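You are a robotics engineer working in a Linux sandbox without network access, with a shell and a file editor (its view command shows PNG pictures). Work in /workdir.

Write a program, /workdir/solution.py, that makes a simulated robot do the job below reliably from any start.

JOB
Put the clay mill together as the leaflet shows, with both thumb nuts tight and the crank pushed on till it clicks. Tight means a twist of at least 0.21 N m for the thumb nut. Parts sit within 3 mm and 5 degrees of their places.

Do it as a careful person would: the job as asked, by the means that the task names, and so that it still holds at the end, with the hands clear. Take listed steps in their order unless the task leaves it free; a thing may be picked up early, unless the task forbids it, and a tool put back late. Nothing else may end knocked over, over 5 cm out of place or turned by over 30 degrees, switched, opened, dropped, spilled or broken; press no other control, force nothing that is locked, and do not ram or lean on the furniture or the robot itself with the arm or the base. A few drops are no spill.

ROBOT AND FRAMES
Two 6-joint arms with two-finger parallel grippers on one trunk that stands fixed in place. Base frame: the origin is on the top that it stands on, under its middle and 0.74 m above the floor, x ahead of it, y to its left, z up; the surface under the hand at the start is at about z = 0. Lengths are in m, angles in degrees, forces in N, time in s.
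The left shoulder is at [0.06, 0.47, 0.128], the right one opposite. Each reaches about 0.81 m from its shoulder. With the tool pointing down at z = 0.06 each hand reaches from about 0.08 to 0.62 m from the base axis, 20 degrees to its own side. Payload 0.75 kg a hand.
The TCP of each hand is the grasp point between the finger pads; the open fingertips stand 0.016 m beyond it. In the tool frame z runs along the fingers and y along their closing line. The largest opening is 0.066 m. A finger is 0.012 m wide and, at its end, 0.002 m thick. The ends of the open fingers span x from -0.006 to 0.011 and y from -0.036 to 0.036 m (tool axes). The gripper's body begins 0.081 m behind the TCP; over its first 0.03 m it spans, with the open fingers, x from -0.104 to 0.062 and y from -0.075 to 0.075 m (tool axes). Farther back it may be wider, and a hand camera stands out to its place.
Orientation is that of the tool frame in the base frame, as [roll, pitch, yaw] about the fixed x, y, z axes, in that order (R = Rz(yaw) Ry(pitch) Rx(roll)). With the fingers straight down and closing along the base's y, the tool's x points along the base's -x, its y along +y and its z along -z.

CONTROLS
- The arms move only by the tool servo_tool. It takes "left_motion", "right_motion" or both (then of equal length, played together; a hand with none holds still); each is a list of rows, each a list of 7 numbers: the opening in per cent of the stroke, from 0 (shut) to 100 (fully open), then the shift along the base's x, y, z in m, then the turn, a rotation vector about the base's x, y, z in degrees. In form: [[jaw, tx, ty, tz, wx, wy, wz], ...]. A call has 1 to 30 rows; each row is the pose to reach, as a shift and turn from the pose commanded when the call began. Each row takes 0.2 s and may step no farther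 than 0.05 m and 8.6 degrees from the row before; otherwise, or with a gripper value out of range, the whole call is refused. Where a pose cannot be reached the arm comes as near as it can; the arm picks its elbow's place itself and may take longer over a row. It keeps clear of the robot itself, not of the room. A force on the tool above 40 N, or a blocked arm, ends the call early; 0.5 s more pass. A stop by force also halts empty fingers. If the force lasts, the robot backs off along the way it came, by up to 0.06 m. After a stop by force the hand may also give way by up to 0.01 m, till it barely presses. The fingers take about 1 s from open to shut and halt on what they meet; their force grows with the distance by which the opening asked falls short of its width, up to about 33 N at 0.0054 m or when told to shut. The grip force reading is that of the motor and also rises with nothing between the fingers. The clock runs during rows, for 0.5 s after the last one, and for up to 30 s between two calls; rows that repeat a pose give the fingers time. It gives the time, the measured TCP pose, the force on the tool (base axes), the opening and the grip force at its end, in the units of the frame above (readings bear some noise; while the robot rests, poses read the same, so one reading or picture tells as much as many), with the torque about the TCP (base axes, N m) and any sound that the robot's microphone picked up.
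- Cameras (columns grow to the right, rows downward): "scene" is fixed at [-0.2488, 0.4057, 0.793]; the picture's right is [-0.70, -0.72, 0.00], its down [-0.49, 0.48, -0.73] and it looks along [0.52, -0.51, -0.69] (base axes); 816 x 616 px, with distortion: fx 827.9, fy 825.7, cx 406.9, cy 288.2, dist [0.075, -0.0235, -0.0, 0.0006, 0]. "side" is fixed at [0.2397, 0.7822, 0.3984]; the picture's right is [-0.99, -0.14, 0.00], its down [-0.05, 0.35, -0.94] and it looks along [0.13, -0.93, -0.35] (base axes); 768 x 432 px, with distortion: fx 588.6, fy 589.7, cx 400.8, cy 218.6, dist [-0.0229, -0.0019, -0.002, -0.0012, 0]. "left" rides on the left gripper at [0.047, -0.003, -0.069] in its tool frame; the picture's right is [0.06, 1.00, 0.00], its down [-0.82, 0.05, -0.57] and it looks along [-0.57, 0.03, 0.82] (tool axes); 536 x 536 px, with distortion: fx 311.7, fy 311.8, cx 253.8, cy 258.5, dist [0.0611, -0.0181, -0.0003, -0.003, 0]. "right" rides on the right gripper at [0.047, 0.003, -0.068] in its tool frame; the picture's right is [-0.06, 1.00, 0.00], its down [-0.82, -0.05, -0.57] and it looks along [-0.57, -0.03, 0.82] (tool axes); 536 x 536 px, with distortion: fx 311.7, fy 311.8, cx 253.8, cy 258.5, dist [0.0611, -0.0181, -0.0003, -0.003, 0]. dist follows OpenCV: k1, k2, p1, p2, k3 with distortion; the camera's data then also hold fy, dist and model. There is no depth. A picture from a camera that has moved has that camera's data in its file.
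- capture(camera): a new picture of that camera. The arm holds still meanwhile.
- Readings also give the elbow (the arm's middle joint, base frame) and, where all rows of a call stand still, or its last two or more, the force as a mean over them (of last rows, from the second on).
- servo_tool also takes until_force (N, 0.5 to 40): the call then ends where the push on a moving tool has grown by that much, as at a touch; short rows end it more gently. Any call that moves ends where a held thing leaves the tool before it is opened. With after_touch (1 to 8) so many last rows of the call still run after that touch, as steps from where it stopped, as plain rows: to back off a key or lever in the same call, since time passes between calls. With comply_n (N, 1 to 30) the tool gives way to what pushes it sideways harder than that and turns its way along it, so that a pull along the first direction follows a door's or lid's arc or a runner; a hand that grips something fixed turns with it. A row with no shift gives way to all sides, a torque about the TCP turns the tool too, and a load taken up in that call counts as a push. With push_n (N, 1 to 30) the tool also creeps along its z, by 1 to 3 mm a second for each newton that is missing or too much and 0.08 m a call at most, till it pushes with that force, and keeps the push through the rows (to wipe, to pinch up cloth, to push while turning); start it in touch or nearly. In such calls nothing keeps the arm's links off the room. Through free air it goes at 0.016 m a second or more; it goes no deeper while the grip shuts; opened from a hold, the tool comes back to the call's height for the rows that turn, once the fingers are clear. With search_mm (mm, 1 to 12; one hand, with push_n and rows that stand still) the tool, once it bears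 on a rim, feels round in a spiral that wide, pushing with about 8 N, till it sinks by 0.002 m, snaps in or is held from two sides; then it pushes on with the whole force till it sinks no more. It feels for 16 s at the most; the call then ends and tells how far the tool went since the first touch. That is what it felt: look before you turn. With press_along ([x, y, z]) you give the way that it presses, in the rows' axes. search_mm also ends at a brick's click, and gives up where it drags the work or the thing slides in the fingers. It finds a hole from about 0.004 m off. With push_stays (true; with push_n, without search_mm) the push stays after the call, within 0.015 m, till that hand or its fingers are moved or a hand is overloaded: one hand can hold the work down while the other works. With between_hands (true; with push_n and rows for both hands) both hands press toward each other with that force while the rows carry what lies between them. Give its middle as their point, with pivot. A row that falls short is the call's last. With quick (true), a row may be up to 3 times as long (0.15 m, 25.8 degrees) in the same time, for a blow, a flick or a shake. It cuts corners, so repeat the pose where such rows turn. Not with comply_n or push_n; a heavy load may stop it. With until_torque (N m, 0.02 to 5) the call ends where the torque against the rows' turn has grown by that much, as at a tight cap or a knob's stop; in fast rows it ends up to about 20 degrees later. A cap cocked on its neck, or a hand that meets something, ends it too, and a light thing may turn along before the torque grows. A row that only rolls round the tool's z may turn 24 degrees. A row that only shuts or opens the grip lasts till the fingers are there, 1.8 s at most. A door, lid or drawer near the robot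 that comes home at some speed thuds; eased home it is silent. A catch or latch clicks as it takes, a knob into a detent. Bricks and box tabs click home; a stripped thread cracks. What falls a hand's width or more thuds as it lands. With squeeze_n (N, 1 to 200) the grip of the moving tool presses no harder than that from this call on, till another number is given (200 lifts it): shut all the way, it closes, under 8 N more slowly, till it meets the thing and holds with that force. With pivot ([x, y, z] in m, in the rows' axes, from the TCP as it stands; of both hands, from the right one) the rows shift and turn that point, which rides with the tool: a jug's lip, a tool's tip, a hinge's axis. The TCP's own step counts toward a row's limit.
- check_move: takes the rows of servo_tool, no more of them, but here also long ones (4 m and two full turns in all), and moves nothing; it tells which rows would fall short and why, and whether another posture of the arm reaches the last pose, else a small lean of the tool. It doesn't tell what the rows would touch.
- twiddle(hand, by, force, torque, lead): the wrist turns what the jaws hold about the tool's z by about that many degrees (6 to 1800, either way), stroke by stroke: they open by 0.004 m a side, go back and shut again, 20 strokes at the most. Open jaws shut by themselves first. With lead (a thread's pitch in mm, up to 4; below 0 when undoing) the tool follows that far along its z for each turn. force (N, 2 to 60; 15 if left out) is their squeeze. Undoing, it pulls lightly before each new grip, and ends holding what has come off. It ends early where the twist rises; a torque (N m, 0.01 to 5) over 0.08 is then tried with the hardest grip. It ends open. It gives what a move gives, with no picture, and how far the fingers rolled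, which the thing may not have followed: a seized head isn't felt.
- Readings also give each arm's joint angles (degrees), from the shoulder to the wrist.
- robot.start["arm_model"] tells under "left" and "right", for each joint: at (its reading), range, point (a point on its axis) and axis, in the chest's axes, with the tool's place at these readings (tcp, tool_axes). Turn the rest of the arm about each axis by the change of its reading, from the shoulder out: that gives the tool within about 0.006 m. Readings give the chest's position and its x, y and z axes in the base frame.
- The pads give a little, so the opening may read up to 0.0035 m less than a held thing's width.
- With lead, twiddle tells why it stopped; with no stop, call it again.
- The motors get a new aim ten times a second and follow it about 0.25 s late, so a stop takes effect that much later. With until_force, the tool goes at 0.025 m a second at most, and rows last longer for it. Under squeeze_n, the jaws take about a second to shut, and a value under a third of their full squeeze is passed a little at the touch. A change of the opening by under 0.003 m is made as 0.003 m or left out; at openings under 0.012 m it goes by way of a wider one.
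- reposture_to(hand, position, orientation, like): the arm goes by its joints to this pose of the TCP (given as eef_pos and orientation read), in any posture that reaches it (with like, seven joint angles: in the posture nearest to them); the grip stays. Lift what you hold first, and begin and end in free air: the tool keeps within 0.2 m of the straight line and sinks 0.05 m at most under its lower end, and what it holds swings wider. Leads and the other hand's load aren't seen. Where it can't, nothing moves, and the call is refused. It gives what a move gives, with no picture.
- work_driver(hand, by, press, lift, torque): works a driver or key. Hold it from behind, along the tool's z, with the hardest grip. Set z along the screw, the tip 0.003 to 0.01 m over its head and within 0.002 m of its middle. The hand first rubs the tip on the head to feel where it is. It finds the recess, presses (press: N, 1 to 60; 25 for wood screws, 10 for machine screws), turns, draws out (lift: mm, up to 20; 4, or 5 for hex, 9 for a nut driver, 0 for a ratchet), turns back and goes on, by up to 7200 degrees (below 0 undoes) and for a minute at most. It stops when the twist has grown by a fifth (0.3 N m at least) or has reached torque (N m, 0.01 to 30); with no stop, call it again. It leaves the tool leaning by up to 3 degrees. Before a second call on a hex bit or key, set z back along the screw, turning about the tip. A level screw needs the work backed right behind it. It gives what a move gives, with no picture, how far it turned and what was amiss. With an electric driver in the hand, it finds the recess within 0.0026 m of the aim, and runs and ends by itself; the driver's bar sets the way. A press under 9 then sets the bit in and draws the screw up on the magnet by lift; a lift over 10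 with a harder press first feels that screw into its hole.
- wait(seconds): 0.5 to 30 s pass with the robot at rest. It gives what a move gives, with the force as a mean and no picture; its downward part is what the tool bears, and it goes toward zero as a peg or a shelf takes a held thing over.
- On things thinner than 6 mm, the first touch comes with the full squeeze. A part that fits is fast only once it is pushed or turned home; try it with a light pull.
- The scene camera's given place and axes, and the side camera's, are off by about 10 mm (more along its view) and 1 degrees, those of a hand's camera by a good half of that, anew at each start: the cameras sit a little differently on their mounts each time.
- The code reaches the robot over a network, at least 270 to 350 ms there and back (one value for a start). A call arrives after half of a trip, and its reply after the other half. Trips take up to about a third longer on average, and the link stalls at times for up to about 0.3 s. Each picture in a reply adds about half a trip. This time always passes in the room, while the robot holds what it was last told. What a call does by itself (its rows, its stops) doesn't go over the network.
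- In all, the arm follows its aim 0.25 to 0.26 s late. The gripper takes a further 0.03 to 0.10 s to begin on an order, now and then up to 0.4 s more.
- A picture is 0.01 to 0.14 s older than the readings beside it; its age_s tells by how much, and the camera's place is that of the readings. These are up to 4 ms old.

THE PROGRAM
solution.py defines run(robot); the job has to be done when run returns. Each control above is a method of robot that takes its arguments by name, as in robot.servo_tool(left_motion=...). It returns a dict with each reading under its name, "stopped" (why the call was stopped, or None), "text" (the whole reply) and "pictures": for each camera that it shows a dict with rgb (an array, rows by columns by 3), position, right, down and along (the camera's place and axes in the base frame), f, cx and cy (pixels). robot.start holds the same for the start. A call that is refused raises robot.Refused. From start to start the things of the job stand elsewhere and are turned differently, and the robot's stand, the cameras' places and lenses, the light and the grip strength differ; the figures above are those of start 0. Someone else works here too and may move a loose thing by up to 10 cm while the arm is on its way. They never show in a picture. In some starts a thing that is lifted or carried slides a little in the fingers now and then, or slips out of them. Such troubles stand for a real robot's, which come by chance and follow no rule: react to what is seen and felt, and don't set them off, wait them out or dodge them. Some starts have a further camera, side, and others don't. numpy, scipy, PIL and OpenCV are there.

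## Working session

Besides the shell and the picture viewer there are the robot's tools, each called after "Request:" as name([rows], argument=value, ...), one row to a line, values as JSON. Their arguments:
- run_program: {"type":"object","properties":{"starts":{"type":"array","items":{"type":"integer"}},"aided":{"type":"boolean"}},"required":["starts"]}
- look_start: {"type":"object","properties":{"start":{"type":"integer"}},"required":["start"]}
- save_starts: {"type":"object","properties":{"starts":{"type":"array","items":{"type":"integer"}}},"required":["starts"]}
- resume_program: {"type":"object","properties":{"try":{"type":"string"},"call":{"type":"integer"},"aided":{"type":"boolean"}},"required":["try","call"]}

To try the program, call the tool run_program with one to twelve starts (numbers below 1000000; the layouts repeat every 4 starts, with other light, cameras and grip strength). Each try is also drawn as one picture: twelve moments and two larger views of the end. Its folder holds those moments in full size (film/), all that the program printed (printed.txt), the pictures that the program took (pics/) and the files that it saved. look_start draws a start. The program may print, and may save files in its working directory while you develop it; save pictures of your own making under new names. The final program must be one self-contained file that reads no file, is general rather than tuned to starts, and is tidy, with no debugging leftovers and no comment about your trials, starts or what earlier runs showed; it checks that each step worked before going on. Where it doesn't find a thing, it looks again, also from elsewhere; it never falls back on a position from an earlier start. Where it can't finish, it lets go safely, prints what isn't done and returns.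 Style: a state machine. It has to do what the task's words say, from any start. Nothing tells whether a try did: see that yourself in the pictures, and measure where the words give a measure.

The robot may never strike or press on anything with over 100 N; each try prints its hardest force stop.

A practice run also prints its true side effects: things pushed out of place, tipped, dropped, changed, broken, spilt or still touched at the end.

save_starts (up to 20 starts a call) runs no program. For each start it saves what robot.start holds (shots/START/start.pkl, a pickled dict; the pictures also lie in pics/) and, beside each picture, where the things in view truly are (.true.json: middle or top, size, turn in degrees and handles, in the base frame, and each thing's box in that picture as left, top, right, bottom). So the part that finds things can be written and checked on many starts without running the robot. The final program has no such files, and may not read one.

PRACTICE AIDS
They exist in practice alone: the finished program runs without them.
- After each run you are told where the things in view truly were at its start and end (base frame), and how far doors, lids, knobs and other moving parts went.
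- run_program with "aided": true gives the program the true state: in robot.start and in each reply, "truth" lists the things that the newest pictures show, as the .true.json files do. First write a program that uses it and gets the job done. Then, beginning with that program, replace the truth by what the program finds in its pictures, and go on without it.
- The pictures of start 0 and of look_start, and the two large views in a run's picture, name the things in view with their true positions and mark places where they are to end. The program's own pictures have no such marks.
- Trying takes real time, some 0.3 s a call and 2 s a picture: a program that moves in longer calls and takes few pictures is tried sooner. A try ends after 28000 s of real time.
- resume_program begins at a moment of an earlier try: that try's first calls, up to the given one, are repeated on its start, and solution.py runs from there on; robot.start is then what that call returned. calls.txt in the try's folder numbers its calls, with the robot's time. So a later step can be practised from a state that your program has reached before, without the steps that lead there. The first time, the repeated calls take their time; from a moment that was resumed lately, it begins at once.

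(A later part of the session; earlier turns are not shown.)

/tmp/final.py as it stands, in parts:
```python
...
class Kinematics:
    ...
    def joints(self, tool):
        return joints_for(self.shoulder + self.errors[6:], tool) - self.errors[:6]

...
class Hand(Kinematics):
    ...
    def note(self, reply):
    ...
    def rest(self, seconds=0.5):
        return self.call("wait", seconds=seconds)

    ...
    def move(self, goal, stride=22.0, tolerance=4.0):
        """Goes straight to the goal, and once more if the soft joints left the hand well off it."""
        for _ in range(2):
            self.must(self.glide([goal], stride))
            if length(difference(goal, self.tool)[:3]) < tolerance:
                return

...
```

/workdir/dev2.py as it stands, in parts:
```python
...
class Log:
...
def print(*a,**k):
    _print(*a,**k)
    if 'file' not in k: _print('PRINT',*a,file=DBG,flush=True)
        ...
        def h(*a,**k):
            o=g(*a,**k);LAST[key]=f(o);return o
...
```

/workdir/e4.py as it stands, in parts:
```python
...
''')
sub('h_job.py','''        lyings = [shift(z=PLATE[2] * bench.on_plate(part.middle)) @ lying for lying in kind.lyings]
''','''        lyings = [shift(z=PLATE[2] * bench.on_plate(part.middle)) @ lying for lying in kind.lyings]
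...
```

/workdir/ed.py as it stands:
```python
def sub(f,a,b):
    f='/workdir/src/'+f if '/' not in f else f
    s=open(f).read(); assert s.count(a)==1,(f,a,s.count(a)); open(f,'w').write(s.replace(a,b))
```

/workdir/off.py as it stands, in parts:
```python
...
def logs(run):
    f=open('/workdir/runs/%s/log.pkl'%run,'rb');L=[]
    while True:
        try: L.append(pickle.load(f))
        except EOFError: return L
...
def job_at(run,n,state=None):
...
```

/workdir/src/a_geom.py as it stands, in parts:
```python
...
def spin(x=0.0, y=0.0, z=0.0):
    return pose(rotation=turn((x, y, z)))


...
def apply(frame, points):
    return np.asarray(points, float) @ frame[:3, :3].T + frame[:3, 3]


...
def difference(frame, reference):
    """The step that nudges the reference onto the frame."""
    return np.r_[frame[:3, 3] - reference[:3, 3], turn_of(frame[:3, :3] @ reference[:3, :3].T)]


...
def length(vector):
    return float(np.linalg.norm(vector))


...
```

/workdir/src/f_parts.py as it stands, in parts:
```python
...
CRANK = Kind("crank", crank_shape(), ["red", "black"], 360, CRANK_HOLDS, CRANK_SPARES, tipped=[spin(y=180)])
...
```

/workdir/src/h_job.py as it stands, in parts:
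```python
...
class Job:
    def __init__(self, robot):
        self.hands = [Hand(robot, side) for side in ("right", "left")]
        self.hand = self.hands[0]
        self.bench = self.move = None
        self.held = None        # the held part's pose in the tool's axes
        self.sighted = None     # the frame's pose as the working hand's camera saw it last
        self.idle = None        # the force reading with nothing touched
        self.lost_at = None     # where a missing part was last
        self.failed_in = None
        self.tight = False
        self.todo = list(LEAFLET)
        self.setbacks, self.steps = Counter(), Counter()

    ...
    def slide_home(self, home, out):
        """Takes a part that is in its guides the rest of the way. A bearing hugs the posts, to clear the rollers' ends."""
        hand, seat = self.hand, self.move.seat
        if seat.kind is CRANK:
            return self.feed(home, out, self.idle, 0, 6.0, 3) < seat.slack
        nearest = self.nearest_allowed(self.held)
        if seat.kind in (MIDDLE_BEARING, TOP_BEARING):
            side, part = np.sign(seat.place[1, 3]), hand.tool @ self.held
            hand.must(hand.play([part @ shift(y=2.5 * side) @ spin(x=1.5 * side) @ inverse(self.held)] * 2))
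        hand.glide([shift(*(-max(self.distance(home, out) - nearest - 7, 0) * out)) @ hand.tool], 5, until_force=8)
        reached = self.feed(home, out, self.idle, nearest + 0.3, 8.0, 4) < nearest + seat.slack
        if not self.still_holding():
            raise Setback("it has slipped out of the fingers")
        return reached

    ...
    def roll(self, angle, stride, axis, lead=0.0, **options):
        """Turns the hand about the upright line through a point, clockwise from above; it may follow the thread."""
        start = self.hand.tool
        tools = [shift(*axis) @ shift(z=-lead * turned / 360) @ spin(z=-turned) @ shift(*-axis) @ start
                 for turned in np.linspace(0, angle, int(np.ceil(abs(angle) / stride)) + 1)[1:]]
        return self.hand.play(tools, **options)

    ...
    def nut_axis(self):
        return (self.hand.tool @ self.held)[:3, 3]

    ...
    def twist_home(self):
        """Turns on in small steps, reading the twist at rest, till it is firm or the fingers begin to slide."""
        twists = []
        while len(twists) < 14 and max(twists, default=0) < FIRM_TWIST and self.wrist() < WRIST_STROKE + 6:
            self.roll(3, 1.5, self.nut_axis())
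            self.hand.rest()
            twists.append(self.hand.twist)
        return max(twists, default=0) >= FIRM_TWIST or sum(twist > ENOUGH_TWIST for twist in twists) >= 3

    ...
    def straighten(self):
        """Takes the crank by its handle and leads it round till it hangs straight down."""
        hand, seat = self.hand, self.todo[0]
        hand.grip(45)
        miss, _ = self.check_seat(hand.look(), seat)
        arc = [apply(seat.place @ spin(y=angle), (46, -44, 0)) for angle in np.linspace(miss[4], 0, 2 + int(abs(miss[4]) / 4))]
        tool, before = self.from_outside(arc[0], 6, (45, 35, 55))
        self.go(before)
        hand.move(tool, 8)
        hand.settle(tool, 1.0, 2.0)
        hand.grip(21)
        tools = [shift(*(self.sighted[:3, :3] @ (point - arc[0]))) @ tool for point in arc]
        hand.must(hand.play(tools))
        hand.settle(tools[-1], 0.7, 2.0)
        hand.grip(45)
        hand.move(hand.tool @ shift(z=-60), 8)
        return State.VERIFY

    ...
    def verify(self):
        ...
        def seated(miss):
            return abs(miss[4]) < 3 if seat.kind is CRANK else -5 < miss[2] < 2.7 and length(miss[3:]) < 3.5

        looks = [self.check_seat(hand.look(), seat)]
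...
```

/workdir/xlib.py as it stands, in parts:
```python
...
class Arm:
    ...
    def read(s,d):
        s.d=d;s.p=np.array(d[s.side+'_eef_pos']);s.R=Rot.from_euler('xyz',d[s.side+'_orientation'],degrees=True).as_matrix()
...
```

```bash
cd /workdir && for r in runs/02[126]_*; do echo -n "$(basename $r):$(grep -c '^STRAIGHTEN' $r/debug.txt) "; done; echo; grep -h "twist " runs/026*/debug.txt | sed 's/.*twist \([A-Za-z]*\).*, \([^,]*,[^,]*,[^,]*,[^,]*\)\]/\1 \2/' | paste - - - -; grep -c "passed its limit" runs/0[12]*/debug.txt | grep -v ':0'; grep -B3 "passed its limit" runs/021_start134/debug.txt | cut -c1-200; python - <<'E'
from off import *
L=logs('026_start209')
for i in range(1005,1018):
    d=L[i][2];print(i,d['time'],d['right_gripper_width'],d['right_gripper_force'],d['right_wrist_torque'],d['right_contact_force'])
print(L[1010][2]['text'])
E
grep "  hold" runs/026_start209/debug.txt | awk '{print $7,$8,$9,$10,$11,$12,$13}' | paste - - | head -50 | tail -22
```

```text
021_start111:0 021_start125:0 021_start134:0 021_start20:0 021_start21:0 021_start26:0 021_start28:0 021_start29:0 021_start30:0 021_start31:0 021_start32:0 021_start33:0 022_start111:0 022_start134:0 022_start28:0 022_start34:0 022_start35:0 022_start36:0 022_start37:0 022_start38:0 022_start39:0 022_start40:0 022_start41:0 022_start42:0 026_start200:0 026_start201:0 026_start202:0 026_start203:0 026_start204:0 026_start205:0 026_start206:0 026_start207:0 026_start208:0 026_start209:43 026_start210:0 026_start211:0 
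True 0.18, 0.26, 0.34, 0.52	True 0.04, 0.33, 0.42, 0.51	True 0.12, 0.38, 0.44, 0.53	True 0.29, 0.33, 0.4, 0.4
True 0.15, 0.21, 0.28, 0.48	True 0.06, 0.16, 0.37, 0.45	True 0.28, 0.31, 0.38, 0.48	True 0.15, 0.32, 0.4, 0.47
True 0.08, 0.33, 0.42, 0.46	True 0.15, 0.25, 0.4, 0.46	True 0.16, 0.32, 0.43, 0.51	True 0.14, 0.25, 0.36, 0.45
True 0.29, 0.36, 0.42, 0.48	True 0.36, 0.43, 0.44, 0.53	True 0.15, 0.27, 0.39, 0.51	True 0.16, 0.26, 0.42, 0.45
True 0.04, 0.01, 0.27, 0.47	True 0.33, 0.42, 0.43, 0.46	False 0.08, 0.09, 0.09, 0.08	True 0.17, 0.29, 0.41, 0.51
True 0.32, 0.43, 0.44, 0.47	True 0.27, 0.32, 0.42, 0.45	True 0.28, 0.34, 0.35, 0.45	True 0.01, 0.08, 0.4, 0.5
True 0.31, 0.33, 0.38, 0.45			
runs/014_start2/debug.txt:9
runs/014_start3/debug.txt:1
runs/017_start21/debug.txt:2
runs/017_start26/debug.txt:4
runs/021_start134/debug.txt:4
runs/022_start39/debug.txt:24
runs/026_start209/debug.txt:1
   !!check left hand would fall short: row 6, 7, 8 (row 6: joint 6 at its end (1 is at the shoulder); short by 0.001 m and 103.0 degrees; another posture of the arm reaches the last pose)
   !!check left hand would fall short: row 6, 7 (row 6: joint 6 at its end (1 is at the shoulder); short by 0.017 m and 92.0 degrees; another posture of the arm reaches the last pose)
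   !!check left hand would fall short: row 6, 7 (row 6: joint 6 at its end (1 is at the shoulder); short by 0.01 m and 94.0 degrees; another posture of the arm reaches the last pose)
   !![841 servo_tool] ['stopped in row 4 (left hand): the force on the tool passed its limit at 43 N (the readings are from after the stop); the commanded pose is now the measured one']
PRINT Setback at top bearing (right), in SURVEY: the left arm stopped on its way: stopped in row 4 (left hand): the force on the tool passed its limit at 43 N (the readings are from after the stop); t
--
   !!check left hand would fall short: row 6, 7, 8 (row 6: joint 6 at its end (1 is at the shoulder); short by 0.001 m and 102.0 degrees; another posture of the arm reaches the last pose)
   !!check left hand would fall short: row 6, 7, 8 (row 6: joint 6 at its end (1 is at the shoulder); short by 0.001 m and 101.0 degrees; another posture of the arm reaches the last pose)
   !!check left hand would fall short: row 6, 7 (row 6: joint 6 at its end (1 is at the shoulder); short by 0.002 m and 99.0 degrees; another posture of the arm reaches the last pose)
   !![1021 servo_tool] ['stopped in row 7 (left hand): the force on the tool passed its limit at 62 N (the readings are from after the stop); the commanded pose is now the measured one']
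PRINT Setback at top bearing (left), in SURVEY: the left arm stopped on its way: stopped in row 7 (left hand): the force on the tool passed its limit at 62 N (the readings are from after the stop); th
1005 2515.3 0.0268 28.6 [0.21, 0.16, 0.02] [-0.1, -1.3, 0.8]
1006 2522.3 0.0265 28.8 [0.26, 0.05, 0.0] [1.6, -0.5, -0.5]
1007 2526.5 0.0263 28.8 [-0.19, -0.11, -0.12] [-0.2, 1.6, 0.1]
1008 2527.7 0.0263 29.1 [0.29, -0.06, 0.17] [-1.6, -5.3, -0.1]
1009 2529.1 0.0263 29.5 [0.29, -0.13, 0.13] [-2.4, -5.0, 0.2]
1010 2530.2 0.0221 28.3 [-0.07, 0.0, -0.1] [-6.0, -3.8, 1.6]
1011 2531.5 0.0221 29.2 [-0.1, -0.04, -0.07] [-6.3, -2.4, 1.2]
1012 2532.8 0.0221 29.3 [-0.41, 0.21, -0.03] [-2.6, 1.0, 7.7]
1013 2534.1 0.0221 28.8 [-0.36, 0.19, -0.02] [-3.3, 0.2, 6.4]
1014 2535.3 0.0221 29.0 [-0.34, 0.11, 0.05] [-4.5, 0.4, 0.1]
1015 2536.6 0.0221 29.2 [-0.11, 0.03, 0.02] [-5.1, -1.5, 1.3]
1016 2537.8 0.0221 29.0 [-0.41, 0.19, 0.02] [-3.3, 3.3, 3.3]
1017 2539.1 0.0221 28.5 [-0.28, 0.12, 0.02] [-3.3, 3.0, 3.0]
time: 2530.2
left_eef_pos: [0.2826, 0.4038, 0.2819]
left_orientation: [179.9, 1.4, 179.9]
left_contact_force: [-0.1, -0.8, 0.5]
left_wrist_torque: [0.0, 0.03, -0.02]
left_gripper_width: 0.0398
left_gripper_force: 0.1
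left_joint angles: [16.9, -24.0, 0.0, 103.4, -0.5, 99.3, 16.7]
left_elbow: [-0.005, 0.4899, 0.426]
right_eef_pos: [0.2417, -0.0789, 0.1789]
right_orientation: [179.2, -1.5, 164.7]
right_contact_force: [-6.0, -3.8, 1.6]
right_wrist_torque: [-0.07, 0.0, -0.1]
right_gripper_width: 0.0221
right_gripper_force: 28.3
right_joint angles: [64.3, 14.0, 0.0, 81.0, 1.6, 84.5, 79.4]
right_elbow: [0.117, -0.3518, 0.4049]
right joints allow a turn about the tool's z of: [90.0, -250.0]
chest position: [-0.0001, 0.0001, 0.1279]
chest axes: [[1.0, 0.0, 0.0], [0.0, 1.0, 0.0], [0.0, 0.0, 1.0]]
stops so far: 1, the hardest at 78 N
stopped in row 2 (right hand): the force on the tool passed its limit at 78 N (the readings are from after the stop); the commanded pose is now the measured one
[ 0.22 0.16 -1.02 -0.05 0.21 0.07]	[ 0.88 0.26 -0.85 0.17 0.03 0.17]
[ 0.85 0.31 -0.75 0.08 -0.1 0.01]	[ 0.85 0.26 -0.81 0.16 -0.16 0.06]
[-1.3 0.23 -0.74 -0.18 0.19 -0. ]	[-1.3 0.21 -0.79 -0.1 0.19 0.13] 
[-1.27 0.16 -0.88 -0.06 0.14 0.06] 	[ 0.88 0.44 -3.9 -0.09 0.81 0.17]
[ 0.88 0.32 -4.45 -0.53 1.43 0.06]	[ 0.89 0.43 -3.91 -0.51 0.83 0.21]
[ 0.9 0.43 -4.12 -0.43 -3.04 0.22]	[-0.9 0.44 -4.83 -0.53 -4.08 0.18] 
[-0.13 0.32 -0.38 -0.35 0.49 0.27] 	[-0.19 0.29 -0.44 -0.32 0.3 0.44] 
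[ 0.4 0.33 -0.33 0. 0.24 0.22]	[ 0.44 0.31 -0.24 0.05 0.46 0.18]
[ 0.47 0.29 -0.28 0.12 0.52 0.1	[-1.2 0.32 -1.17 -0.33 0.42 0.03] 
[-1.25 0.34 -1.15 -0.41 0.31 0.02] 	[-1.29 0.32 -1.16 -0.35 0.21 0.03] 
[-0.23 -0.02 -1.35 0.22 -0.39 -0.16] 	[-1.4 0.11 -0.61 -0.14 0.44 -0.33] 
[-0.82 0.46 -2.31 0.2 -0.24 0.21] 	[-0.43 0.33 -2.69 0.33 -0.59 0.16] 
[-0.42 0.33 -2.71 0.38 -0.64 0.17] 	[ 0.18 0.01 -0.36 -0.19 -0.38 0.25]
[ 0.66 0.1 -1.11 -0.17 0.6 0.36]	[ 0.85 0.1 -1.04 -0.14 -0.12 0.32]
[ 0.02 0.13 -0.04 0.3 0.11 0.21]	[ 0.02 0.04 -0.05 0.28 0.05 0.21]
[-0.77 0.22 -0.18 -0.28 1.65 0.06] 	[ -0.36 0.14 -0.52 -2.79 0.56 -133.2
[ -0.28 0.14 -0.61 -3.02 0.58 -133.19]	[ 0.24 0.27 -0.5 -0.29 0.11 -0.17]
[ 0.23 0.42 -0.63 -1.03 0.83 97.06]	[ 0.2 0.52 -0.69 -1.67 1.09 97.05]
[ 2.45 0.34 -1.57 0.55 -0.8 0.11]	[ 0.62 0.23 -1.52 0.68 -0.24 0.23]
[ 0.62 0.24 -1.53 0.67 -0.21 0.22]	[ 0.65 0.38 -2.05 -0.23 -0.13 0.1
[-0.4 0.52 -0.45 -0.32 0.22 0.57] 	[-0.43 0.58 -0.47 -0.67 -0.13 0.47] 
[-0.43 0.6 -0.48 -0.86 -0.1 0.48] 	[-0.23 0.37 -0.6 -0.76 0.07 0.17] 
```

```bash
cd /workdir && python - <<'E'
from ed import sub
sub('h_job.py','''            self.roll(3, 1.5, self.nut_axis())
            self.hand.rest()
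''','''            if not self.roll(3, 1.5, self.nut_axis()):
                return False
            self.hand.rest()
''')
sub('h_job.py','''        self.tight = False
        self.todo =''','''        self.tight = False
        self.aims = []          # the angles that the crank has been led to
        self.todo =''')
sub('h_job.py','''        """Takes the crank by its handle and leads it round till it hangs straight down."""''','''        """Takes the crank by its handle and leads it round till it hangs straight down; each time, past it by what is left."""''')
sub('h_job.py','''        arc = [apply(seat.place @ spin(y=angle), (46, -44, 0)) for angle in np.linspace(miss[4], 0, 2 + int(abs(miss[4]) / 4))]
''','''        self.aims.append(np.clip(self.aims[-1] - miss[4], -10, 10) if self.aims else 0.0)
        angles = np.linspace(miss[4], self.aims[-1], 3 + int(abs(miss[4]) / 4))
        arc = [apply(seat.place @ spin(y=angle), (46, -44, 0)) for angle in angles]
''')
sub('h_job.py','''            return abs(miss[4]) < 3 if seat.kind is CRANK else -5 < miss[2] < 2.7 and length(miss[3:]) < 3.5
''','''            if seat.kind is CRANK:
                return abs(miss[4]) < (3 if len(self.aims) < 4 else 4.2)
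            return -5 < miss[2] < 2.7 and length(miss[3:]) < 3.5
''')
E
for s in 200 202 203 205; do echo == $s; grep -v '!!check' runs/026_start$s/debug.txt | grep -B7 -A9 '^PRINT Setback' | cut -c1-170; done | head -170
```

```text
== 200
RELEASE n=325 t=827 middle bearing (right) right
VERIFY n=329 t=837 middle bearing (right) right
  sight 0.9 0.34 frame [-0.93 -0.43 -0.45 -0.05  0.11  0.05]
  seat 379_right [-0.3   0.    0.14  0.46  0.09 -0.01] 0.78 0.79
CHOOSE n=330 t=837 middle bearing (left) right
  chose 1.4s left [278.  46.  19.] ease 11.35 lean 0.0 yaw 95 w 35.8 spot [(array([140., -20.]), array([0., 0., 1.]))]
APPROACH n=334 t=845 middle bearing (left) left
PRINT Setback at middle bearing (left), in APPROACH: it doesn't lie where it was seen
RECOVER n=338 t=854 middle bearing (left) left
SURVEY n=340 t=857 middle bearing (left) left
  examine 6s 439_left middle b [341.  10.  19.] 7 0.87 -> middle b [342.   9.  19.] 7 0.83
CHOOSE n=388 t=959 middle bearing (left) left
  chose 1.6s left [342.   9.  19.] ease 10.68 lean 30.0 yaw -83 w 35.8 spot [(array([140.,  20.]), array([0., 0., 1.]))]
APPROACH n=389 t=959 middle bearing (left) left
  again 443_left GRASP [340.89   8.37  19.  ] 7.39 score 0.95
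GRASP n=392 t=972 middle bearing (left) left
  there 445_left [340.83   8.22  19.  ] 7.18 support 0.95
--
  again 582_left GRASP [364.31  93.42  16.  ] 3.93 score 0.91
GRASP n=525 t=1305 top bearing (right) left
  there 584_left [364.42  93.52  16.  ] 3.82 support 0.91
  hold 592_left 0.92 0.84 open 25.9 [ 0.98  0.09 -2.9  -0.08  0.29  0.3 ]
SET_DOWN n=535 t=1330 top bearing (right) left
  hold 599_left 0.95 0.85 open 25.9 [ 0.92  0.07 -2.95 -0.03 -0.04  0.33]
   !![543 servo_tool] ["stopped in row 3 (left hand): the force on the tool changed by as much as was asked; the commanded pose now lies on the row's line, as far along a
PRINT Setback at top bearing (right), in SET_DOWN: the left arm stopped on its way: stopped in row 3 (left hand): the force on the tool changed by as much as was asked; t
RECOVER n=543 t=1347 top bearing (right) left
SET_DOWN n=544 t=1348 top bearing (right) left
  hold 606_left 0.96 0.85 open 25.9 [ 0.92  0.07 -2.95 -0.02 -0.05  0.32]
  feed to -1.0 -> 0.53 n 555 [ 0.76 -0.92  0.53 -0.02 -0.03 -0.14] F [ 1.3 -3.6  3.8]
CHOOSE n=559 t=1385 top bearing (right) left
  chose 0.1s right [141. -20.  16.] ease 38.2 lean 0.0 yaw 90 w 27 spot []
APPROACH n=563 t=1395 top bearing (right) right
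  again 625_right GRASP [139.92 -16.53  16.  ] -90.07 score 0.84
GRASP n=567 t=1404 top bearing (right) right
== 202
CHOOSE n=543 t=1353 bridge bar (right) left
  chose 1.4s left [382. 237.   6.] ease 14.11 lean 0.0 yaw 29 w 22 spot [(array([140.,  40.]), array([0., 0., 1.]))]
APPROACH n=544 t=1353 bridge bar (right) left
  again 611_left GRASP [383.25 235.19   6.  ] 28.55 score 0.87
GRASP n=552 t=1371 bridge bar (right) left
  there 613_left [383.5  235.15   6.  ] 28.59 support 0.78
   !![561 servo_tool] ['stopped in row 11 (left hand): the held thing left the tool; the commanded pose is now the measured one']
PRINT Setback at bridge bar (right), in GRASP: the left arm stopped on its way: stopped in row 11 (left hand): the held thing left the tool; the commanded pose is now the
RECOVER n=561 t=1398 bridge bar (right) left
SURVEY n=564 t=1404 bridge bar (right) left
  examine 3s 656_left bridge b [385. 227.   6.] 20 0.91 -> bridge b [386. 226.   6.] 19 0.75
CHOOSE n=596 t=1453 bridge bar (right) left
  chose 1.5s left [420.  71.   6.] ease 12.9 lean 0.0 yaw -145 w 22 spot [(array([140.,   0.]), array([0., 0., 1.]))]
APPROACH n=597 t=1453 bridge bar (right) left
  again 661_left GRASP [419.67  70.28   6.  ] 35.34 score 0.78
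GRASP n=601 t=1468 bridge bar (right) left
  there 663_left [419.13  69.74   6.  ] 35.28 support 0.86
PRINT Setback at bridge bar (right), in GRASP: the fingers don't get down beside it
RECOVER n=609 t=1495 bridge bar (right) left
SURVEY n=612 t=1500 bridge bar (right) left
  examine 3s 704_left bridge b [420.  72.   6.] 35 0.87 -> bridge b [419.  71.   6.] 33 0.69
CHOOSE n=643 t=1554 bridge bar (right) left
  chose 1.4s left [386. 226.   6.] ease 14.35 lean 0.0 yaw 20 w 22 spot [(array([140.,  40.]), array([0., 0., 1.]))]
APPROACH n=644 t=1554 bridge bar (right) left
  again 708_left GRASP [385.77 225.88   6.  ] 19.86 score 0.89
GRASP n=647 t=1564 bridge bar (right) left
  there 711_left [385.31 225.32   6.  ] 19.78 support 0.82
--
APPROACH n=766 t=1866 thumb nut (right) left
  again 839_left GRASP [363.23 368.27   7.  ] 2.87 score 0.58
GRASP n=774 t=1887 thumb nut (right) left
  there 841_left [363.16 367.89   7.  ] 3.32 support 0.57
  hold 849_left 0.71 0.79 open 26.5 [-1.4   0.15  2.35  0.57  1.27  0.02]
SET_DOWN n=784 t=1912 thumb nut (right) left
   !![787 servo_tool] ['heard: thud', 'stopped in row 10 (left hand): the held thing left the tool; the commanded pose is now the measured one']
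PRINT Setback at thumb nut (right), in SET_DOWN: the left arm stopped on its way: stopped in row 10 (left hand): the held thing left the tool; the commanded pose is now t
RECOVER n=787 t=1920 thumb nut (right) left
SURVEY n=789 t=1923 thumb nut (right) left
  examine 3s 889_left thumb nu [282. 257.   7.] 2 0.83 -> thumb nu [280. 255.   7.] -11 0.54
CHOOSE n=823 t=1970 thumb nut (right) left
  chose 4.6s left [280. 255.   7.] ease 15.96 lean 0.0 yaw -41 w 28 spot [(array([140., -20.]), array([0., 0., 1.]))]
APPROACH n=824 t=1970 thumb nut (right) left
  again 893_left GRASP [280.69 256.14   7.  ] -15.55 score 0.66
GRASP n=827 t=1983 thumb nut (right) left
  there 895_left [280.62 255.77   7.  ] -15.68 support 0.73
== 203
  stock 69s [283.12 -10.93] -0.34 missing [] drive ro [ 249. -313.   26.] 0 1.04; feed gui [ 403. -323.    9.] 0 0.96; top roll [ 328. -302.   26.] 0 0.92; crank [ 455. -
CHOOSE n=72 t=156 brass bearing (right) left
  chose 0.1s right [126.  80.  11.] ease 31.77 lean 0.0 yaw 154 w 27 spot []
APPROACH n=76 t=192 brass bearing (right) right
  again 105_right GRASP [127.35  80.12  11.  ] 153.8 score 0.74
GRASP n=81 t=203 brass bearing (right) right
  there 108_right [127.12  80.1   11.  ] 153.77 support 0.72
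PRINT Setback at brass bearing (right), in GRASP: the fingers don't get down beside it
RECOVER n=90 t=231 brass bearing (right) right
SURVEY n=93 t=236 brass bearing (right) right
  examine 12s 168_left brass be [127.  79.  11.] 153 0.79 -> brass be [129.  82.  11.] 154 0.76
CHOOSE n=136 t=320 brass bearing (right) left
  chose 0.1s right [129.  82.  11.] ease 30.49 lean 0.0 yaw -26 w 27 spot []
APPROACH n=140 t=336 brass bearing (right) right
  again 177_right GRASP [128.33  80.14  11.  ] 153.74 score 0.81
GRASP n=144 t=346 brass bearing (right) right
  there 179_right [128.3   80.21  11.  ] 153.81 support 0.81
--
  seat 733_right [-0.09 -0.59 -1.36  0.2  -1.36  0.12] 0.96 0.95
CHOOSE n=671 t=1679 bridge bar (left) right
  chose 0.1s left [367. 184.   6.] ease 32.31 lean 0.0 yaw 24 w 22 spot []
APPROACH n=675 t=1687 bridge bar (left) left
  again 742_left GRASP [369.76 188.81   6.  ] 24.08 score 0.75
GRASP n=679 t=1696 bridge bar (left) left
  there 745_left [369.41 188.76   6.  ] 24.02 support 0.84
PRINT Setback at bridge bar (left), in GRASP: the fingers don't get down beside it
RECOVER n=688 t=1724 bridge bar (left) left
SURVEY n=691 t=1729 bridge bar (left) left
  examine 4s 788_left bridge b [368. 187.   6.] 24 0.88 -> bridge b [369. 188.   6.] 24 0.60
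CHOOSE n=724 t=1779 bridge bar (left) left
  chose 0.0s left [369. 188.   6.] ease 31.0 lean 0.0 yaw -156 w 22 spot []
APPROACH n=725 t=1779 bridge bar (left) left
  again 794_left GRASP [367.73 187.32   6.  ] 24.15 score 0.7
GRASP n=730 t=1795 bridge bar (left) left
  there 797_left [368.06 187.7    6.  ] 24.17 support 0.83
== 205
  seat 628_left [ 0.51  0.54 -0.83  0.06  0.55  0.14] 0.95 0.79
CHOOSE n=569 t=1440 bridge bar (right) left
  chose 1.4s left [375. 241.   6.] ease 14.59 lean 0.0 yaw 11 w 22 spot [(array([140.,  40.]), array([0., 0., 1.]))]
APPROACH n=570 t=1440 bridge bar (right) left
  again 637_left GRASP [376.47 240.47   6.  ] 11.04 score 0.94
GRASP n=578 t=1457 bridge bar (right) left
  there 639_left [385.56 238.35   6.  ] 9.73 support 0.21
PRINT Setback at bridge bar (right), in GRASP: the fingers shut to 0.0 mm
RECOVER n=585 t=1477 bridge bar (right) left
SURVEY n=588 t=1483 bridge bar (right) left
  examine 4s 682_left bridge b [429. 246.   6.] 10 0.92 -> bridge b [429. 246.   6.] 9 0.77
CHOOSE n=622 t=1536 bridge bar (right) left
  chose 2.8s left [417. 181.   6.] ease 14.12 lean 0.0 yaw 24 w 22 spot [(array([140.,  40.]), array([0., 0., 1.]))]
APPROACH n=624 t=1536 bridge bar (right) left
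  again 687_left GRASP [408.49 179.77   6.  ] 24.28 score 0.79
GRASP n=627 t=1548 bridge bar (right) left
  there 690_left [408.9  179.47   6.  ] 24.37 support 0.81
```

```bash
cd /workdir && python - <<'E'
from off import *
for run,n0,n1 in (('026_start202',601,609),('026_start203',81,90),('026_start203',679,688)):
    J=job_at(run,n1,'RECOVER');h=J.move.hand;goal=J.move.tool;print(run,'goal',goal[:3,3],h.joints(goal))
    for i in range(n0+1,n1+1):
        n,kw,d,fn=J.L[i]
        if h.side+'_eef_pos' in d:
            h.note(d);print(i,n,len(kw.get(h.side+'_motion',[])),difference(h.tool,goal),h.force,round(h.opening,1))
E
cat > n7.py <<'E'
import glob,re,collections,numpy as np
D=collections.defaultdict(list)
for f in sorted(glob.glob('runs/02[126]*/debug.txt')):
    L=open(f).read().split('\n')
    for i,l in enumerate(L):
        if l.startswith('GRASP'): k=' '.join(l.split()[3:5]).replace(' right','').replace(' left','')
        if l.startswith('  there'): D[k].append((float(l.split()[-1]),L[i+1].split()[0],f[5:-10]))
for k,v in D.items():
    v.sort();print(k,len(v),'median',v[len(v)//2][0],v[:5])
E
python n7.py
```

```text
026_start202 goal [416.27  67.72  19.  ] [-47.71  42.8   63.8   -1.93  73.51  97.51]
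602 servo_tool 6 [-1.09 -0.23 27.39  0.48  0.23 -0.39] [ 3.5 -3.8  0.1] 38.0
604 servo_tool 9 [-0.19 -0.62  9.02 -0.48 -0.51 -0.2 ] [-0.4 -0.8  1.2] 38.0
605 servo_tool 17 [-1.54  0.65 -3.69  0.28  0.14  0.05] [ 0.7 -0.7  3. ] 38.0
606 servo_tool 16 [ 1.37  1.16 -1.23  0.26  0.36  0.08] [ 1.4 -0.6  0.7] 38.0
607 servo_tool 16 [-0.84  1.27 -3.62  0.34  0.42  0.06] [-1.   1.9  0.1] 38.0
608 servo_tool 16 [-0.97  0.14 -2.61 -0.25  0.02  0.05] [ 1.  -2.3 -0.8] 38.0
609 servo_tool 16 [ 0.09 -1.69  4.   -0.13 -0.15  0.09] [ 0.7 -2.9 -0.8] 38.0
026_start203 goal [123.98  81.64  28.  ] [ 84.09  48.27  53.08  -1.6   79.76 -67.75]
82 servo_tool 4 [-0.4   2.65 34.82  0.46 -0.25  0.01] [0.6 4.6 2. ] 43.0
83 servo_tool 3 [-0.62  0.38 26.68  0.01 -0.24 -0.03] [0.8 5.9 1.2] 43.0
85 servo_tool 8 [-0.77 -1.84  5.4   0.37 -0.23 -0.04] [0.2 3.7 1.1] 43.0
86 servo_tool 16 [ 0.24 -2.28 -4.23 -0.47 -0.11 -0.07] [ 0.  -2.1 -0.2] 43.0
87 servo_tool 16 [ 0.36 -0.77 -1.89 -0.24  0.1   0.04] [-0.5 -7.2 -1.1] 43.0
88 servo_tool 16 [-0.42  2.41  3.96  0.35  0.13  0.08] [0.6 0.4 0.4] 43.0
89 servo_tool 16 [-0.44 -1.65 -5.38 -0.19  0.19  0.02] [-0.2  1.3  0.1] 43.0
90 servo_tool 16 [-0.64  1.6   3.64  0.16  0.01  0.07] [0.2 5.3 1.4] 43.0
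026_start203 goal [372.6  190.18  19.  ] [-42.45  22.82 100.85   2.13  58.33 -67.34]
680 servo_tool 6 [ 2.79 -2.47 34.47 -0.38 -0.12  0.2 ] [-0.3 -0.6  1.9] 37.8
681 servo_tool 3 [ 0.83 -0.3  30.1  -0.09  0.22  0.12] [ 0.6 -0.4  2.2] 37.8
683 servo_tool 9 [ 0.37  0.04  3.58 -0.03  0.17  0.16] [ 0.  -0.6  1.9] 37.8
684 servo_tool 16 [-2.01 -0.44 -0.72 -0.12 -0.12 -0.3 ] [-0.5  0.   8.2] 38.1
685 servo_tool 16 [-1.78 -0.56 -0.68  0.32 -0.12 -0.51] [-2.2  1.1  5.3] 37.5
686 servo_tool 16 [-1.61 -0.57 -0.64  0.03  0.27 -0.42] [-4.1  0.7  5.1] 37.5
687 servo_tool 16 [-0.4  -1.67 -0.52  0.02  0.31  0.28] [-1.1 -1.4  5.5] 37.6
688 servo_tool 16 [ 5.72  5.92 -0.73  0.02 -0.17  0.79] [0.4 1.4 2.2] 38.0
brass bearing 133 median 0.75 [(0.61, 'hold', '026_start201'), (0.64, 'hold', '026_start201'), (0.65, 'hold', '022_start134'), (0.65, 'hold', '026_start205'), (0.66, 'hold', '026_start202')]
drive roller 36 median 0.48 [(0.17, 'hold', '021_start20'), (0.25, 'hold', '021_start125'), (0.28, 'hold', '021_start29'), (0.36, 'hold', '021_start111'), (0.36, 'hold', '022_start111')]
middle bearing 117 median 0.93 [(0.53, 'hold', '021_start20'), (0.59, 'hold', '021_start20'), (0.67, 'hold', '022_start41'), (0.69, 'hold', '022_start28'), (0.71, 'hold', '021_start20')]
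top roller 34 median 0.89 [(0.58, 'hold', '022_start37'), (0.72, 'hold', '021_start125'), (0.83, 'hold', '026_start208'), (0.84, 'hold', '021_start29'), (0.84, 'hold', '022_start28')]
top bearing 120 median 0.92 [(0.74, 'hold', '026_start209'), (0.75, 'hold', '026_start202'), (0.76, 'hold', '021_start125'), (0.76, 'hold', '022_start37'), (0.78, 'hold', '022_start134')]
bridge bar 105 median 0.84 [(0.21, 'PRINT', '026_start205'), (0.7, 'hold', '026_start204'), (0.76, 'hold', '022_start38'), (0.77, '!![1037', '021_start21'), (0.77, 'hold', '026_start202')]
thumb nut 131 median 0.76 [(0.5, 'hold', '022_start134'), (0.53, 'hold', '026_start211'), (0.54, 'hold', '021_start31'), (0.54, 'hold', '021_start31'), (0.55, 'hold', '021_start111')]
feed guide 35 median 0.9 [(0.78, 'hold', '021_start134'), (0.8, 'hold', '022_start134'), (0.8, 'hold', '022_start134'), (0.83, 'hold', '021_start26'), (0.86, 'hold', '021_start20')]
crank 36 median 0.88 [(0.8, 'hold', '022_start134'), (0.81, 'hold', '026_start206'), (0.82, 'hold', '021_start29'), (0.82, 'hold', '022_start134'), (0.83, 'hold', '021_start26')]
```

```bash
cd /workdir && ls && wc -l src/*.py && cat mk.sh && grep -n "last_look\|def close_on\|def settle\|def is_at" src/*.py
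```

```text
R.pkl
X.pkl
__pycache__
b1.py
b1_0.pkl
b1_1.pkl
b2.py
b3.pkl
b3.py
b4.py
b5.py
b5_0.pkl
b5_1.pkl
b6.py
b7.py
b8.py
ba.py
bak
cal1.py
crop.py
data.py
dev.py
dev2.py
dry.py
dry2.py
dry3.py
ds
ds.py
e1.py
e2.py
e3.py
e4.py
ed.py
ev1.py
ev2.py
ev3.py
ev4.py
ev5.py
ev6.py
ex1.py
ex10.py
ex11.py
ex12.py
ex2.py
ex3.py
ex4.py
ex5.py
ex6.py
ex7.py
ex8.py
ex9.py
g.pkl
g1.py
g10.py
g11.py
g2.py
g3.py
g4.py
g5.py
g6.py
g7.py
g8.py
g9.py
geo.py
h.pkl
joint.py
lib.py
m1.pkl
m2.pkl
m3.pkl
m4.pkl
m5.pkl
m6.pkl
m8.pkl
meas1.py
meas2.py
meas3.py
meas4.py
meas5.py
meas6.py
meas7.py
meas8.py
meas9.py
mk.sh
mont.py
n1.py
n2.py
n3.py
n4.py
n5.py
n6.py
n7.py
off.py
old_geom.py
pics
pm.py
rep.py
runs
shots
solution.py
src
st1.py
st2.py
start0
t1.pkl
t1.py
t10.py
t11.py
t12.py
t13.py
t14.py
t15.py
t16.py
t17.py
t18.py
t19.py
t2.pkl
t2.py
t20.py
t21.py
t22.py
t23.py
t24.py
t25.py
t26.py
t27.py
t28.py
t29.py
t3.pkl
t3.py
t4.py
t5.py
t6.py
t7.py
t8.py
t9.py
unused.py
v
xlib.py
   224 src/a_geom.py
   176 src/b_models.py
   322 src/c_vision.py
   110 src/d_arm.py
   185 src/e_hand.py
   273 src/f_parts.py
   210 src/g_plan.py
   693 src/h_job.py
  2193 total
#!/bin/bash
# mk.sh [extra python line]: dev build
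cd /workdir; cat src/[a-h]_*.py dev2.py > solution.py; [ -n "$1" ] && echo "$1" >> solution.py; [ -n "$2" ] && cat "$2" >> solution.py; python -m py_compile solution.py
src/e_hand.py:86:    def is_at(self, goal, tolerance, slack, up=UP):
src/e_hand.py:92:    def settle(self, goal, tolerance, slack, up=UP, tries=4):
src/h_job.py:253:    def last_look(self):
src/h_job.py:262:    def close_on(self, place):
src/h_job.py:280:        self.last_look()
```

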